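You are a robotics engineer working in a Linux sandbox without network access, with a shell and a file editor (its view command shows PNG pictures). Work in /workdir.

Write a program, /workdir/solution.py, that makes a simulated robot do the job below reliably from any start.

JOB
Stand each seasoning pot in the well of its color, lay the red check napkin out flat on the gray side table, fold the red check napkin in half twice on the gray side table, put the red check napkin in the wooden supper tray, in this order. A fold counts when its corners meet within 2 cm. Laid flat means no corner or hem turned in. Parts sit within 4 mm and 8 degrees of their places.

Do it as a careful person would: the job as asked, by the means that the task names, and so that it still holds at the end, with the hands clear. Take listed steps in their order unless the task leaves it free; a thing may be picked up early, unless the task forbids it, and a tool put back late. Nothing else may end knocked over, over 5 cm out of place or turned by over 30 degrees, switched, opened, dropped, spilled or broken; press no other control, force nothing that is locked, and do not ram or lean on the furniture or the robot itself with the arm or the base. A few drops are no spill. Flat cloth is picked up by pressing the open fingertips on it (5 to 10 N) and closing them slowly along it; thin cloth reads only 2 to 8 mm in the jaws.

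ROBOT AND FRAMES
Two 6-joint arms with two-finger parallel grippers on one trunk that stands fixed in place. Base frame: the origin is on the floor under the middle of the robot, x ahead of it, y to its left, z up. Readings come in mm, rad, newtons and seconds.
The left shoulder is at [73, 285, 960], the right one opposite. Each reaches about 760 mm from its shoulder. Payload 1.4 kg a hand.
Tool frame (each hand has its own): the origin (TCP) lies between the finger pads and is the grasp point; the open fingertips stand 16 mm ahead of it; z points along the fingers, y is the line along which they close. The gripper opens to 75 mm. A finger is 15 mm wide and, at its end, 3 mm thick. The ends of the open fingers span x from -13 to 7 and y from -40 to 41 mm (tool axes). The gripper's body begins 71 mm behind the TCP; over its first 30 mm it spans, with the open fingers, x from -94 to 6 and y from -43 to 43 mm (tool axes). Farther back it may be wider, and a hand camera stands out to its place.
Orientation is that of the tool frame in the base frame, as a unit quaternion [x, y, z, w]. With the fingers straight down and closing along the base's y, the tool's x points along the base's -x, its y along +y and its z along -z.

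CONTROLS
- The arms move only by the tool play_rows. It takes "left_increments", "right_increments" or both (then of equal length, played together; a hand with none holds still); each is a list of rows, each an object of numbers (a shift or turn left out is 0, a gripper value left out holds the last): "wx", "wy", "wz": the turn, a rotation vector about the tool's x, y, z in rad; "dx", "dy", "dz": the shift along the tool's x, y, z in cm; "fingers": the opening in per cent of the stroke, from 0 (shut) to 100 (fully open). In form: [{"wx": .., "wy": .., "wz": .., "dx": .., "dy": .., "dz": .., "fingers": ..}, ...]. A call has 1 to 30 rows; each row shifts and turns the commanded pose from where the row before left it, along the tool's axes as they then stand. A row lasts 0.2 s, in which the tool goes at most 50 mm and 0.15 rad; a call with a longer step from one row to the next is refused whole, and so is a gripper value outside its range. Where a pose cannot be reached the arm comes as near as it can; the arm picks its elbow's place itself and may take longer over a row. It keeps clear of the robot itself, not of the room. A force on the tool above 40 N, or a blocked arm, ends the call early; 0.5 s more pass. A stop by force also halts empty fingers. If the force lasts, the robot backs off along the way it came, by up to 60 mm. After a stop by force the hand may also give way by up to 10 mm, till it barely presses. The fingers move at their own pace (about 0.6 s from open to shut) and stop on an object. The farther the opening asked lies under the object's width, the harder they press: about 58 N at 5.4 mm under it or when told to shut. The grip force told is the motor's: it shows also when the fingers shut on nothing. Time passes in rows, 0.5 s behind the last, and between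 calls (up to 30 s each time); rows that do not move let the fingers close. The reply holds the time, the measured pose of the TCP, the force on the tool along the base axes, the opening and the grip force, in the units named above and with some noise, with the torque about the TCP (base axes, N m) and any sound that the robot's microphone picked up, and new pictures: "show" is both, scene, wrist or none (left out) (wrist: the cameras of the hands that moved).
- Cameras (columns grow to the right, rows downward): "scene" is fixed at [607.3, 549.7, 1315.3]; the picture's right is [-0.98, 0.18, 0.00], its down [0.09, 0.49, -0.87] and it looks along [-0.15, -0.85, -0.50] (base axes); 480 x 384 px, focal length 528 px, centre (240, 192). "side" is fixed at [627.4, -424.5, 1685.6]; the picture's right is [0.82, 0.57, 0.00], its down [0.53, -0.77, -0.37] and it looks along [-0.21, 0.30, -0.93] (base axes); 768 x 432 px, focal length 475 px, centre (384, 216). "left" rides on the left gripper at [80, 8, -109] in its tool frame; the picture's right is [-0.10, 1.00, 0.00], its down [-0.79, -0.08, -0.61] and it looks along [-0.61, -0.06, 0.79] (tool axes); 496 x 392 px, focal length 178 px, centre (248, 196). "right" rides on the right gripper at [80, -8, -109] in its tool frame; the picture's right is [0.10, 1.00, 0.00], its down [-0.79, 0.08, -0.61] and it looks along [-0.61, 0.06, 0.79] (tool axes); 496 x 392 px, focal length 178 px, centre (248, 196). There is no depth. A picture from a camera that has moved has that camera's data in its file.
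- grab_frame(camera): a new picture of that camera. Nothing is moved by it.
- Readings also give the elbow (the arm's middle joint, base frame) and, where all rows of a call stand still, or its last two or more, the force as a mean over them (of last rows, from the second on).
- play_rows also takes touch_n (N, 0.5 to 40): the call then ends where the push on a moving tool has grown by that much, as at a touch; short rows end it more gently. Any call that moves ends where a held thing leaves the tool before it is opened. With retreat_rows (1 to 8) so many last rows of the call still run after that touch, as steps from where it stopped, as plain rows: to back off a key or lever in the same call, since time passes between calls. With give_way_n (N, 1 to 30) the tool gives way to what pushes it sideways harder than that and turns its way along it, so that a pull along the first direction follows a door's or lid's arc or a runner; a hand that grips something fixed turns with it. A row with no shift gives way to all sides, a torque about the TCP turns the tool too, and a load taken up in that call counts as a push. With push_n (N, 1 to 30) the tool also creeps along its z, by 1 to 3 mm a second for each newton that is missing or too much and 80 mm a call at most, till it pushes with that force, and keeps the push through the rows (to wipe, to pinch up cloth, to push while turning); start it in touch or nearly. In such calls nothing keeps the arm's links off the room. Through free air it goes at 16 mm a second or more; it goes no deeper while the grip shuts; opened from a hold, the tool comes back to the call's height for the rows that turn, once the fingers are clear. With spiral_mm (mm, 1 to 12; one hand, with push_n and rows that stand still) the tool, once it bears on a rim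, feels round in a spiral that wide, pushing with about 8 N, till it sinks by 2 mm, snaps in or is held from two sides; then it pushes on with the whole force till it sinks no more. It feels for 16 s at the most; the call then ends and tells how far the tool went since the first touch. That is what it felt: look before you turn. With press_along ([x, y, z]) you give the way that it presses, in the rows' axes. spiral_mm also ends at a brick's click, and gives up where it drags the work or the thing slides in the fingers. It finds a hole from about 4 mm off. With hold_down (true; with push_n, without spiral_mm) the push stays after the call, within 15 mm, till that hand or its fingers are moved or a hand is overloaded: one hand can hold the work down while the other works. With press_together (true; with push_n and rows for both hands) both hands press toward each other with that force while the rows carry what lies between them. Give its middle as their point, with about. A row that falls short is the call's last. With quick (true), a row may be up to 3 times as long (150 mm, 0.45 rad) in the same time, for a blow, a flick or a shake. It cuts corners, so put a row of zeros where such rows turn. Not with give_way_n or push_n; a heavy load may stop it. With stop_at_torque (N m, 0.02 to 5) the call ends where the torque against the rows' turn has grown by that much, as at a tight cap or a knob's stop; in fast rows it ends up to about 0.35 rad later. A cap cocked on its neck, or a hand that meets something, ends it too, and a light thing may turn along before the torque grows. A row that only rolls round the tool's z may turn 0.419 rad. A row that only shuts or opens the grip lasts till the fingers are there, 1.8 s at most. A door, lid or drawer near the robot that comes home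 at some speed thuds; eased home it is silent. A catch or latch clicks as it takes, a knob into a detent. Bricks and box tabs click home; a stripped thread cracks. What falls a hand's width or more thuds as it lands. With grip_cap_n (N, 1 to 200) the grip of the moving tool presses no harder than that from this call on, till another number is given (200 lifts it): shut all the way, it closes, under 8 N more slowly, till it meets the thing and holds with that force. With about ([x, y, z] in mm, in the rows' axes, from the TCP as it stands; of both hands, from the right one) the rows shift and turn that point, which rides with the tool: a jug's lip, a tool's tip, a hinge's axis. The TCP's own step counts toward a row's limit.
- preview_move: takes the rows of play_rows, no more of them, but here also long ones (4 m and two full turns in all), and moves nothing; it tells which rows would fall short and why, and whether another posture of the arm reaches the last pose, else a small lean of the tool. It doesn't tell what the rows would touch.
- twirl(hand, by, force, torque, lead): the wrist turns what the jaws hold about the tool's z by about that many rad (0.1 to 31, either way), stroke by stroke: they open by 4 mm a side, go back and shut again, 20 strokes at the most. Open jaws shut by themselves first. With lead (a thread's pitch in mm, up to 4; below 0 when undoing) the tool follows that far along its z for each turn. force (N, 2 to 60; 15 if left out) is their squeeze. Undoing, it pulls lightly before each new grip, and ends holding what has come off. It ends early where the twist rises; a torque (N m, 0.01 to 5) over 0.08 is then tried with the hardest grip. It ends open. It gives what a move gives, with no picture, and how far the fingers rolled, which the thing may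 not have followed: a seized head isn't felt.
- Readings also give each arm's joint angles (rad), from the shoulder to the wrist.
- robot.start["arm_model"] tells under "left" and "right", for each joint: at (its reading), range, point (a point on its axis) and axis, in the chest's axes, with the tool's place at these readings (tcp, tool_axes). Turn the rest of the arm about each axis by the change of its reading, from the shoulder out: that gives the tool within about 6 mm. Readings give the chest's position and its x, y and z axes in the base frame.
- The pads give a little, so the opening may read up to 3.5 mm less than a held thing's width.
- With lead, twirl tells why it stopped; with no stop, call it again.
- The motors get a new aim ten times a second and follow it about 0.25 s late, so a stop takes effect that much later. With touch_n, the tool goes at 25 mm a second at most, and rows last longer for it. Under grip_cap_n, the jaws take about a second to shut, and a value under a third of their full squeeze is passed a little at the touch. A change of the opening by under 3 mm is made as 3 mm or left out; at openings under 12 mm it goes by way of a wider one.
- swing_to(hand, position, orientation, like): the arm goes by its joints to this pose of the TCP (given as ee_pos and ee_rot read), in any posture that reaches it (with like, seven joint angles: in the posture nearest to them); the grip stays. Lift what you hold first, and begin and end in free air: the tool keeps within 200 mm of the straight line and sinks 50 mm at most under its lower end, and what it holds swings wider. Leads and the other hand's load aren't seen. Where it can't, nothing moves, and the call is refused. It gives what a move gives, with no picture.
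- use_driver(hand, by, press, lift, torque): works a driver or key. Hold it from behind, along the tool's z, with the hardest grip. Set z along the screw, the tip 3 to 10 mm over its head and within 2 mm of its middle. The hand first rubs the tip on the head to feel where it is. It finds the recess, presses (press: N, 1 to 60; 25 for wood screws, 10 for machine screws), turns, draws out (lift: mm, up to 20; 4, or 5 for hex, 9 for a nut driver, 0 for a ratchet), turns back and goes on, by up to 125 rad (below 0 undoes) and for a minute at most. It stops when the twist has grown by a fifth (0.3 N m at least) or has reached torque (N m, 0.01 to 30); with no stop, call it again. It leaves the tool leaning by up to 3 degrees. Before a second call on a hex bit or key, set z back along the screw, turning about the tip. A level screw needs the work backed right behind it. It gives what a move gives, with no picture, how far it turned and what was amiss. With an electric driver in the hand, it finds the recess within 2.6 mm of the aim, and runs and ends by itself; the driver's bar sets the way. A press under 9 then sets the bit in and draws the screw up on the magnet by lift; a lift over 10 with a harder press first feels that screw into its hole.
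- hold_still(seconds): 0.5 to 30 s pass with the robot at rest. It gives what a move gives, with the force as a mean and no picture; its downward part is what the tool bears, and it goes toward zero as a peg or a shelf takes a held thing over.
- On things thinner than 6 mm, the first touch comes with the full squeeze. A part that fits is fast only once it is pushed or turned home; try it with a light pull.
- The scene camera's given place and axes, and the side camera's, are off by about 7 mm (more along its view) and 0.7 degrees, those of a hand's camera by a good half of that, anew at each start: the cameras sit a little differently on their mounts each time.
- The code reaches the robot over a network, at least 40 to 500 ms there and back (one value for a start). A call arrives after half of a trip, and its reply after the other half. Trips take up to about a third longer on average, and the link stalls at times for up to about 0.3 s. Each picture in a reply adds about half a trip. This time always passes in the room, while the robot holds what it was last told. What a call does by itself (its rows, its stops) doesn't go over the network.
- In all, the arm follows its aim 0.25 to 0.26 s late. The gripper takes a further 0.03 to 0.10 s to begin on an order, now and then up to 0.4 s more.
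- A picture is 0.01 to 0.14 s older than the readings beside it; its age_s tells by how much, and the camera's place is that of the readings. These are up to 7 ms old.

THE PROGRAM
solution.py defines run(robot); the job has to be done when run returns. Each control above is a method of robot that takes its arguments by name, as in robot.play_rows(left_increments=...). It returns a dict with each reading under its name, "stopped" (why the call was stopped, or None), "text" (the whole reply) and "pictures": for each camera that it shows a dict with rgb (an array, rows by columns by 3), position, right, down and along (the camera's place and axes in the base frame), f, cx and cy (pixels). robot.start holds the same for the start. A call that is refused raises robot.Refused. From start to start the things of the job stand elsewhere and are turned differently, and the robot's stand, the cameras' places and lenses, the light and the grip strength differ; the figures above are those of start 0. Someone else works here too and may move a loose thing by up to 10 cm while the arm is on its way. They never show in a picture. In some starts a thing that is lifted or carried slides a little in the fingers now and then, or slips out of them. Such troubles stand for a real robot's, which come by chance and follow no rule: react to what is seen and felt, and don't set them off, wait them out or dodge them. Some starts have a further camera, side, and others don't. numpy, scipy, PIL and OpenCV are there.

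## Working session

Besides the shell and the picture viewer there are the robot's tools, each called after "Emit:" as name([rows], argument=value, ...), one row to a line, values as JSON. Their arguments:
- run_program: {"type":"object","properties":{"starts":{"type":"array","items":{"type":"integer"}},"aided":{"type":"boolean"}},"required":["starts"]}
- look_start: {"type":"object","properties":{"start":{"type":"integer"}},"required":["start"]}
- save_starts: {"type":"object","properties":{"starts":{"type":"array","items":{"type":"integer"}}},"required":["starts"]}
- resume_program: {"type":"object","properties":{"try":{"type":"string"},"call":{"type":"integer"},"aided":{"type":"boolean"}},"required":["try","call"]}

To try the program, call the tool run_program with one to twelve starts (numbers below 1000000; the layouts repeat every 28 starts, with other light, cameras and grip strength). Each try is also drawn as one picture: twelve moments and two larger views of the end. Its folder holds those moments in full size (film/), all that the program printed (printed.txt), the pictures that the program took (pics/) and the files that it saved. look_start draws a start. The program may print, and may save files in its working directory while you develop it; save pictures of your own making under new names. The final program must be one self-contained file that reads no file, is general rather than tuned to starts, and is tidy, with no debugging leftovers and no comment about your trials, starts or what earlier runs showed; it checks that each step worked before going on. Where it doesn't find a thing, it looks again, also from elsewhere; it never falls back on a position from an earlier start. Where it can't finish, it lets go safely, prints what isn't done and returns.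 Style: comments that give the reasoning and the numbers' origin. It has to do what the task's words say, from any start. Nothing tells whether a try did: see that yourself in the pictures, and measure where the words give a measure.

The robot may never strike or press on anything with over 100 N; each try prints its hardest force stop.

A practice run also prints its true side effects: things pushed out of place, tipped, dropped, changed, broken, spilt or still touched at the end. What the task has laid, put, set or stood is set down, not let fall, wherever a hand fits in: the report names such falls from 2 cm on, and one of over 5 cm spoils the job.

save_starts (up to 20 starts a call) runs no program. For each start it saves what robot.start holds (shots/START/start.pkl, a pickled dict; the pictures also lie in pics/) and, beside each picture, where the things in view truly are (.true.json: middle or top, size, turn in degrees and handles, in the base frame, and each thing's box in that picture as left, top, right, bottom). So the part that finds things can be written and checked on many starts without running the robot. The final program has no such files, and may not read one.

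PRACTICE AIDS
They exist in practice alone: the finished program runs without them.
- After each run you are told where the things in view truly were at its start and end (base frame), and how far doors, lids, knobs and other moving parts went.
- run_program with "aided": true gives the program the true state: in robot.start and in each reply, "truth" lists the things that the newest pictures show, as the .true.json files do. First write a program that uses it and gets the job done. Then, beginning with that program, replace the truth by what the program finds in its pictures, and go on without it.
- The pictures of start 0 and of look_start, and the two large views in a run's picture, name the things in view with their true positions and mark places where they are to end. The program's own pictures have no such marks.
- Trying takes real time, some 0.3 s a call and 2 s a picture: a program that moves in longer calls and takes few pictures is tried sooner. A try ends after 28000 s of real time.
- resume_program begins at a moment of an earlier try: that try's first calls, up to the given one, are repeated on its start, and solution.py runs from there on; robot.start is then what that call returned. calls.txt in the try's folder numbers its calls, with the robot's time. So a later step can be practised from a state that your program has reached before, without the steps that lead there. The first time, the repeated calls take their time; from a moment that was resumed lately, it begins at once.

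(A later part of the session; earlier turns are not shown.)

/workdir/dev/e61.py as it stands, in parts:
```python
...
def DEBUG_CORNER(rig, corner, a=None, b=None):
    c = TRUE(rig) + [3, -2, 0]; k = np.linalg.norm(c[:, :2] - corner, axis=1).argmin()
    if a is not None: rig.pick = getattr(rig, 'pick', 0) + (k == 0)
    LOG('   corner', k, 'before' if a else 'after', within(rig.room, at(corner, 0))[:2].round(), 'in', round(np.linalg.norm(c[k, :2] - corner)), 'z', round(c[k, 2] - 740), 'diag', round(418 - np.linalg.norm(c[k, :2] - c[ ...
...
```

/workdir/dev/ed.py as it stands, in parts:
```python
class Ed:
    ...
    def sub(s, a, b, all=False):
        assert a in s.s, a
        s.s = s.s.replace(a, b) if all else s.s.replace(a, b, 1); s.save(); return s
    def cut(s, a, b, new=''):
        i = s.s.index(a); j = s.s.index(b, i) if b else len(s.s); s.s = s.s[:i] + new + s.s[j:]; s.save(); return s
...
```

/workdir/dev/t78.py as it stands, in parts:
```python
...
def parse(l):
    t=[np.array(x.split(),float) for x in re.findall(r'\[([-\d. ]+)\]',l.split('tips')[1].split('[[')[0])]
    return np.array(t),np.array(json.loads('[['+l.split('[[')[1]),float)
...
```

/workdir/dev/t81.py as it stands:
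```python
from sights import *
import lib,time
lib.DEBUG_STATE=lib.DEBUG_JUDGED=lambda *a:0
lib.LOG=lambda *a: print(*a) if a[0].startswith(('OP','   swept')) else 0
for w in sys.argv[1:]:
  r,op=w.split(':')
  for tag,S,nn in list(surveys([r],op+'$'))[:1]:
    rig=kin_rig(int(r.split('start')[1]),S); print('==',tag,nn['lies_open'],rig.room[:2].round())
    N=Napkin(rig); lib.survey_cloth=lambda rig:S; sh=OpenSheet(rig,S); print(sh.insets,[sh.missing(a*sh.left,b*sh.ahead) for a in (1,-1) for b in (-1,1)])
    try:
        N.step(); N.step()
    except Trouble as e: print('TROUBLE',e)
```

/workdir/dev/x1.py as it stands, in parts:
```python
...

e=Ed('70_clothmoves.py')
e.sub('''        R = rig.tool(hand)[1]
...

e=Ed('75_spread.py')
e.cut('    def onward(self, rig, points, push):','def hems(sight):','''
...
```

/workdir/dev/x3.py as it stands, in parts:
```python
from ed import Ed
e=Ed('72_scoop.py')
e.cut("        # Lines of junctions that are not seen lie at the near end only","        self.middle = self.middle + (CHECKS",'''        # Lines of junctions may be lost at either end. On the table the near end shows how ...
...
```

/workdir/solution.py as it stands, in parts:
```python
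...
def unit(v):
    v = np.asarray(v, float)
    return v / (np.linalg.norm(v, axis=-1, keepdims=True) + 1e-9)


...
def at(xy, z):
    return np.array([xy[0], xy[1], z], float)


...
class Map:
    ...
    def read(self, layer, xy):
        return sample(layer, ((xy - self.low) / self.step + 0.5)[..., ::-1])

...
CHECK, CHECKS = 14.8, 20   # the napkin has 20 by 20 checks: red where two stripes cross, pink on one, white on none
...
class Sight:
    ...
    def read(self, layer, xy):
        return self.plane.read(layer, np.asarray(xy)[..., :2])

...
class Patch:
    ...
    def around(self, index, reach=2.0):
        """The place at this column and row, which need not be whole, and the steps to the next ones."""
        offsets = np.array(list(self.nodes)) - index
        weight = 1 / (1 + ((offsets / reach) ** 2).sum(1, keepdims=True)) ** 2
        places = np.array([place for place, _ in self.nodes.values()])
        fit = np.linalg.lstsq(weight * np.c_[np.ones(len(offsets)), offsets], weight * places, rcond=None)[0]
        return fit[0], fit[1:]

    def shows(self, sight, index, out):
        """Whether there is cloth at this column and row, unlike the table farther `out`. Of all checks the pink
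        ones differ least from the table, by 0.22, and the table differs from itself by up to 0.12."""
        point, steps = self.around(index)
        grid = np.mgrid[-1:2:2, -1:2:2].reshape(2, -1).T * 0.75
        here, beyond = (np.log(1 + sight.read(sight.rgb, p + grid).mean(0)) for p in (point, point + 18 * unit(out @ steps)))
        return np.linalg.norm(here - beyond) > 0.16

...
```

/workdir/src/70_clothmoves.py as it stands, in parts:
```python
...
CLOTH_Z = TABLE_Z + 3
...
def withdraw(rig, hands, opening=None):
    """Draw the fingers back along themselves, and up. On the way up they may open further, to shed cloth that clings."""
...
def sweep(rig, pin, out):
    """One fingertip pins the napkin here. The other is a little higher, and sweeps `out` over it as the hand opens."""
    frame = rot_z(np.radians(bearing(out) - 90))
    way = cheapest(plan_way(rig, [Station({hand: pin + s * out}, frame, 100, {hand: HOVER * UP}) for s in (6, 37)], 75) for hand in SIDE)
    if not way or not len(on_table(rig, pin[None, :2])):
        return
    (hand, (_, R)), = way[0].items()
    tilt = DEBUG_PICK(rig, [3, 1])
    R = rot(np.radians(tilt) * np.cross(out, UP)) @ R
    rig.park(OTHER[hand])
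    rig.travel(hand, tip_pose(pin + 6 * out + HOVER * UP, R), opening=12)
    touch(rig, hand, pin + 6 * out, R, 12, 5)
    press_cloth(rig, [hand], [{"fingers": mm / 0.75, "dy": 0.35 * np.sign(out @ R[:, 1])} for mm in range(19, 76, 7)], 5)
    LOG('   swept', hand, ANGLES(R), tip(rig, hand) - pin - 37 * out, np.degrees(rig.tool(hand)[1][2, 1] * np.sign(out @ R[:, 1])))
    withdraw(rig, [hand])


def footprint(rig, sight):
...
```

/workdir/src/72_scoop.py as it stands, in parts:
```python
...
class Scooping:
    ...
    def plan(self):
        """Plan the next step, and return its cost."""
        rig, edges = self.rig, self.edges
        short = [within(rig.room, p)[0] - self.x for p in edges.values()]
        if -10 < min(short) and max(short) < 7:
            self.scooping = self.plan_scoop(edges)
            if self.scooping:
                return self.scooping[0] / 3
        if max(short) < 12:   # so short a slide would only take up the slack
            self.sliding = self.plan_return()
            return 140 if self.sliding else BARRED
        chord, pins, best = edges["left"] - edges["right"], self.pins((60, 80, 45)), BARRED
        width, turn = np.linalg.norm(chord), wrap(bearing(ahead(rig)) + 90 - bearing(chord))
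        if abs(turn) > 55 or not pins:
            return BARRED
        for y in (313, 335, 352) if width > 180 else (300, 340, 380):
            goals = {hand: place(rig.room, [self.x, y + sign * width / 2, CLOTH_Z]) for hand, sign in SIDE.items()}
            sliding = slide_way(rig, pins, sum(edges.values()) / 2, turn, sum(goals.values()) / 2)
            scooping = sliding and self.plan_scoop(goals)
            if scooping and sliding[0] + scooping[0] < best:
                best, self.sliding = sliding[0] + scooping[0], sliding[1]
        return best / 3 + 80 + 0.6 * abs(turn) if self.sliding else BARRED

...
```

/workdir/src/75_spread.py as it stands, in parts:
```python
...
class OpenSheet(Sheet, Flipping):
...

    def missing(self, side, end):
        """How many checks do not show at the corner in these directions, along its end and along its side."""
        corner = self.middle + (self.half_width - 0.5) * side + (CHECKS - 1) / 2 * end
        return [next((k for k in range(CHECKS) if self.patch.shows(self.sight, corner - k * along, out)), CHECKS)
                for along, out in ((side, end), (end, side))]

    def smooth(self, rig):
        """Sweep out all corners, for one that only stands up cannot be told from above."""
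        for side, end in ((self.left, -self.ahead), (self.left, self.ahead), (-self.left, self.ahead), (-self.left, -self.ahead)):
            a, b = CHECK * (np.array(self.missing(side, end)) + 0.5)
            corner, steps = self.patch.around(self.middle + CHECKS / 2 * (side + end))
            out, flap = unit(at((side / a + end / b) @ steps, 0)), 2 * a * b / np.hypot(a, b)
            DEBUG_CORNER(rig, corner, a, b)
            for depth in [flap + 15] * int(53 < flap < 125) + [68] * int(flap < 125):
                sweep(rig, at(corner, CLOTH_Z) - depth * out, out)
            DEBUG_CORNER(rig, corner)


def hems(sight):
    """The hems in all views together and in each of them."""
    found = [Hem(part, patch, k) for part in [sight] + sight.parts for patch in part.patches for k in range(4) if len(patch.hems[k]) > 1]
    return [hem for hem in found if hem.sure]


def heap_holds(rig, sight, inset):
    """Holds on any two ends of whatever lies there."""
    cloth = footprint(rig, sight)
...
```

```bash
cd /workdir/dev; python3 - <<'E'
from ed import Ed
e=Ed('75_spread.py')
e.cut('    def missing(self, side, end):','def hems(sight):','''    def missing(self, side, end):
        """How many checks do not show at the corner in these directions, along its end and along its side."""
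        corner = self.middle + (self.half_width - 0.5) * side + (CHECKS - 1) / 2 * end
        return [next((k for k in range(CHECKS) if self.patch.shows(self.sight, corner - k * along, out)), CHECKS)
                for along, out in ((side, end), (end, side))]

    def flap(self, side, end):
        """The length of the part that is turned in there, along the same two hems. A shadow may pass for a check, but not for a junction."""
        junction = (self.middle + (CHECKS / 2 - 1) * (side + end)).round().astype(int)
        lost = [next((k for k in range(7) if tuple(junction - k * along) in self.patch.nodes), 0) for along in (side, end)]
        legs = CHECK * (np.maximum(self.missing(side, end), lost) + 0.5)
        return np.maximum(legs, legs.max() / 2)

    def smooth(self, rig):
        """Sweep out all corners, for one that only stands up cannot be told from above."""
        for side, end in ((self.left, -self.ahead), (self.left, self.ahead), (-self.left, self.ahead), (-self.left, -self.ahead)):
            a, b = self.flap(side, end)
            corner, steps = self.patch.around(self.middle + CHECKS / 2 * (side + end))
            out, tip_depth = unit(at((side / a + end / b) @ steps, 0)), 2 * a * b / np.hypot(a, b)
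            DEBUG_CORNER(rig, corner, a, b)
            for depth in [tip_depth + 15] * int(53 < tip_depth < 125) + [68] * int(tip_depth < 125):
                any(sweep(rig, at(corner, CLOTH_Z) - (depth + more) * out, out) for more in (0, 14))
            DEBUG_CORNER(rig, corner)


''')
e=Ed('70_clothmoves.py')
e.sub('''pin[None, :2])):
        return
''','''pin[None, :2])):
        return False
''').sub('''np.sign(out @ R[:, 1])))
    withdraw(rig, [hand])
''','''np.sign(out @ R[:, 1])))
    withdraw(rig, [hand])
    return True
''').sub('as the hand opens."""','as the hand opens.\n    False if there is no room for that."""')
e=Ed('72_scoop.py')
e.sub('''            if scooping and sliding[0] + scooping[0] < best:
                best, self.sliding = sliding[0] + scooping[0], sliding[1]''','''            if scooping and sliding[0] + scooping[0] + 0.7 * abs(y - 313) < best:
                best, self.sliding = sliding[0] + scooping[0] + 0.7 * abs(y - 313), sliding[1]''')
E
sed -i 's/sh.missing(a/sh.flap(a/' t81.py; python3 t81.py 123_start140:op9 123_start150:op13 123_start149:op7 123_start141:op17 2>&1 | cut -c1-150; cd ..; python3 dev/build.py dev/devtools.py dev/cloth3.py dev/e61.py; python3 -c "import ast;ast.parse(open('solution.py').read())"; python3 -m pyflakes solution.py 2>/dev/null | grep -v import | head
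```

```text
== 123_140 op9 0.97 [ 583. -381.]
{'left': 22.0, 'right': 22.0} [array([37. , 22.2]), array([7.4, 7.4]), array([7.4, 7.4]), array([7.4, 7.4])]
OP smooth
   swept left (-127, 12, -3) [-1.34 -0.72  5.97] 2.982059022768648
   swept left (-1, 30, 2) [-20.57   9.38   4.69] 2.030954700270841
   swept right (44, 28, -3) [0.69 0.06 7.08] 2.8900819354032876
   swept right (-45, 12, -3) [-1.3   0.74  5.02] 2.9622392705307012
OP slide [[-243.0, 484.0], [-245.0, 226.0]] None
== 123_150 op13 0.92 [ 532. -433.]
{'left': 22.0, 'right': 22.0} [array([51.8, 25.9]), array([66.6, 81.4]), array([22.2, 22.2]), array([7.4, 7.4])]
OP smooth
   swept left (-118, 12, -3) [0.15 0.5  5.59] 2.8775967356757923
   swept left (-39, 20, 3) [ 1.34 -1.41  5.48] 2.8079415915692354
   swept left (-24, 21, 3) [-5.35  3.21  5.18] 2.7303975507666816
   swept right (48, 12, -3) [ 1.48 -0.93  5.74] 3.200479602076944
   swept right (-44, 12, -3) [ 0.38 -1.43  8.5 ] 3.1005511689785696
OP scoopOpenSheet [[-276.0, 464.0], [-277.0, 212.0]] (68, (-28, 0), [(-90, 44, 28), (90, 28, -28)])
== 123_149 op7 0.93 [ 532. -483.]
{'left': 22.0, 'right': 22.0} [array([7.4, 7.4]), array([66.6, 81.4]), array([7.4, 7.4]), array([7.4, 7.4])]
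OP smooth
   swept left (-131, 12, -3) [-1.78 -1.56  9.5 ] 3.0146607295355747
   swept right (-31, 12, 3) [ 0.82 -0.2   9.18] 2.936130848238009
   swept right (119, 38, -3) [ 10.88 -10.2    9.17] 2.5793764622457753
   swept right (54, 12, -3) [0.68 1.27 8.31] 2.803708080003263
   swept right (-44, 12, -3) [-0.43  0.61  4.2 ] 2.8766923049237794
OP slide [[-280.0, 468.0], [-264.0, 221.0]] None
== 123_141 op17 0.95 [ 534. -333.]
{'left': 22.0, 'right': 51.6} [array([7.4, 7.4]), array([7.4, 7.4]), array([37., 37.]), array([81.4, 40.7])]
OP smooth
   swept left (42, 12, 3) [1.1  1.74 5.07] 3.0059454481879913
   swept left (-45, 20, 3) [ 2.33 -2.55  7.53] 2.801616773425891
   swept right (61, 12, -3) [ 0.69 -0.13  7.59] 3.0025367912970804
   swept right (61, 20, -3) [1.02 0.1  7.55] 3.004261830664892
   swept left (-42, 12, -3) [-0.48  0.84  7.08] 2.8135574818770657
OP slide [[-237.0, 442.0], [-233.0, 216.0]] None
```

```bash
cd /workdir; ls -la solution.py src dev/e61.py; tail -60 solution.py
```

```text
-rw-r--r-- 1 agent agent   2160 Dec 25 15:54 dev/e61.py
-rw-r--r-- 1 agent agent 134251 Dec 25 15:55 solution.py

src:
total 160
drwxr-xr-x  2 agent agent  4096 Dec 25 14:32 .
drwxr-xr-x 10 agent agent  4096 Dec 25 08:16 ..
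-rw-r--r--  1 agent agent  7897 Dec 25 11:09 10_geometry.py
-rw-r--r--  1 agent agent  5105 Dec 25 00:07 20_view.py
-rw-r--r--  1 agent agent 11879 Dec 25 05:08 30_calib.py
-rw-r--r--  1 agent agent 13104 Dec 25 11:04 40_rig.py
-rw-r--r--  1 agent agent  8579 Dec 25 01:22 50_potsight.py
-rw-r--r--  1 agent agent  8292 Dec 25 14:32 55_pots.py
-rw-r--r--  1 agent agent 12868 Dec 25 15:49 60_clothsight.py
-rw-r--r--  1 agent agent 16817 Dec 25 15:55 70_clothmoves.py
-rw-r--r--  1 agent agent 10260 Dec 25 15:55 72_scoop.py
-rw-r--r--  1 agent agent 21071 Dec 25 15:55 75_spread.py
-rw-r--r--  1 agent agent  7473 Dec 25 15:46 80_fold.py
-rw-r--r--  1 agent agent  3531 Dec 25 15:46 85_napkin.py
        rig.park('right')
        pickle.dump((rig.cal.state, rig.cal.cov, rig.fixed), open(f'/workdir/cache/{START}.pkl', 'wb'))
    rig.handled = None; rig.grip({'right': 75}, grip_cap_n=200)
    LOG('CLOTH'); return rig

def CORN(rig, tag):
    c = NAP(rig, tag)
    if c is None: return 'none'
    D = np.linalg.norm(c[:, None] - c[None], axis=2); d = np.sort(D[np.triu_indices(4, 1)])
    return d.round().astype(int).tolist()
def FLAT(rig):
    c = rig.corners
    return rig.open > 0.95 and np.linalg.norm(c - np.roll(c, 1, 0), axis=1).min() > 281
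def NEXT(specs):
    f = '/workdir/cache/counter'; k = int(open(f).read()); open(f, 'w').write(str(k + 1)); LOG('SPEC', k); return specs[k % len(specs)]
def TRUE(rig, hand='scene'):
    g = rig.robot.grab_frame(camera=hand)
    return np.array([t for t in g['truth'] if t['name'] == 'red check napkin'][0]['own_corners'], float)
def edge_pinch(rig, hand, edge, inw, R, d, newtons):
    opening = d + 14
    p = edge + (d - opening / 2) * inw
    rig.travel(hand, tip_pose(p + 50 * UP, R), opening=opening)
    touch(rig, hand, p, R, opening, newtons)
    s = np.sign(R[:, 1] @ inw); n = 4
    press_cloth(rig, hand, [{"fingers": f / .75, 'dy': s * opening / n / 20} for f in np.linspace(opening, 0, n + 1)[1:]], newtons)
    p = at(tip(rig, hand), CLOTH_Z); rig.move({hand: [tip_pose(p + 8 * UP, R)]}, step=10)
    LOG('   edge', hand, rig.opening(hand), p - edge); rig.look(hand)
    return p


LIMIT = 2200
HIST = []
def DEBUG_PICK(rig, l):
    if not hasattr(rig, 'pick'): rig.pick = 0
    return l[(rig.pick + START) % len(l)]
def DEBUG_CORNER(rig, corner, a=None, b=None):
    c = TRUE(rig) + [3, -2, 0]; k = np.linalg.norm(c[:, :2] - corner, axis=1).argmin()
    if a is not None: rig.pick = getattr(rig, 'pick', 0) + (k == 0)
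    LOG('   corner', k, 'before' if a else 'after', within(rig.room, at(corner, 0))[:2].round(), 'in', round(np.linalg.norm(c[k, :2] - corner)), 'z', round(c[k, 2] - 740), 'diag', round(418 - np.linalg.norm(c[k, :2] - c[k - 2, :2])), 'opp', c[k - 2, :2].round(), (round(a), round(b)) if a else ('tilt', DEBUG_PICK(rig, [3, 1])))
def DEBUG_SYM(rig, tag):
    if tag == 'up': return
    c = within(rig.room, TRUE(rig) + [3, 0, 0]) - [0, 0, 740]
    LOG('  ', tag, 'w', rig.opening('left'), rig.opening('right'), 'tips', *[within(rig.room, tip(rig, h)) - [0, 0, 740] for h in SIDE], c.round().astype(int).tolist())
    if tag in ('down', 'shut'): rig.look('left'); rig.look('right')
def DEBUG_STATE(rig, napkin, sight, tag=None):
    rig.corners = None; d = CORN(rig, tag or 'op%d' % len(HIST))
    if tag: HIST.append(f'BAY{d} {count_folds(sight)} {lies_in_bay(rig, sight) if sight.area else None}')
def DEBUG_JUDGED(rig, napkin, sight):
    c = rig.corners; f = napkin.folds
    if c is None: HIST.append('?'); return
    d = np.sort(np.linalg.norm(c[:, None] - c[None], axis=2)[np.triu_indices(4, 1)])
    kind, value = {None: ('open', rig.open), 0: ('flat', d[0]), 1: ('strip', d[1]), 2: ('square', d[5])}[f]
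    HIST.append(f'{kind[:2]}{value:.0f}' if f is not None else str(value)); LOG('STATE', kind, value, [len(p.nodes) for p in sight.patches][:3], 'folds', count_folds(sight), 'area', round(sight.area / 296 ** 2, 2), 'steps', napkin.steps, napkin.crease and round(napkin.crease[0]))
def DEBUG_LATE(napkin): return time.time() - T0 > LIMIT + 700 * (napkin.folds is not None)
def DEBUG_TROUBLE(e): LOG('TROUBLE', e); HIST.append('(' + str(e)[:30] + ')')
def run(robot):
    rig = dev_start(robot)
    try: stow_napkin(rig); HIST.append('DONE')
    except Trouble as e: HIST.append('END ' + str(e))
    print(*HIST)
```

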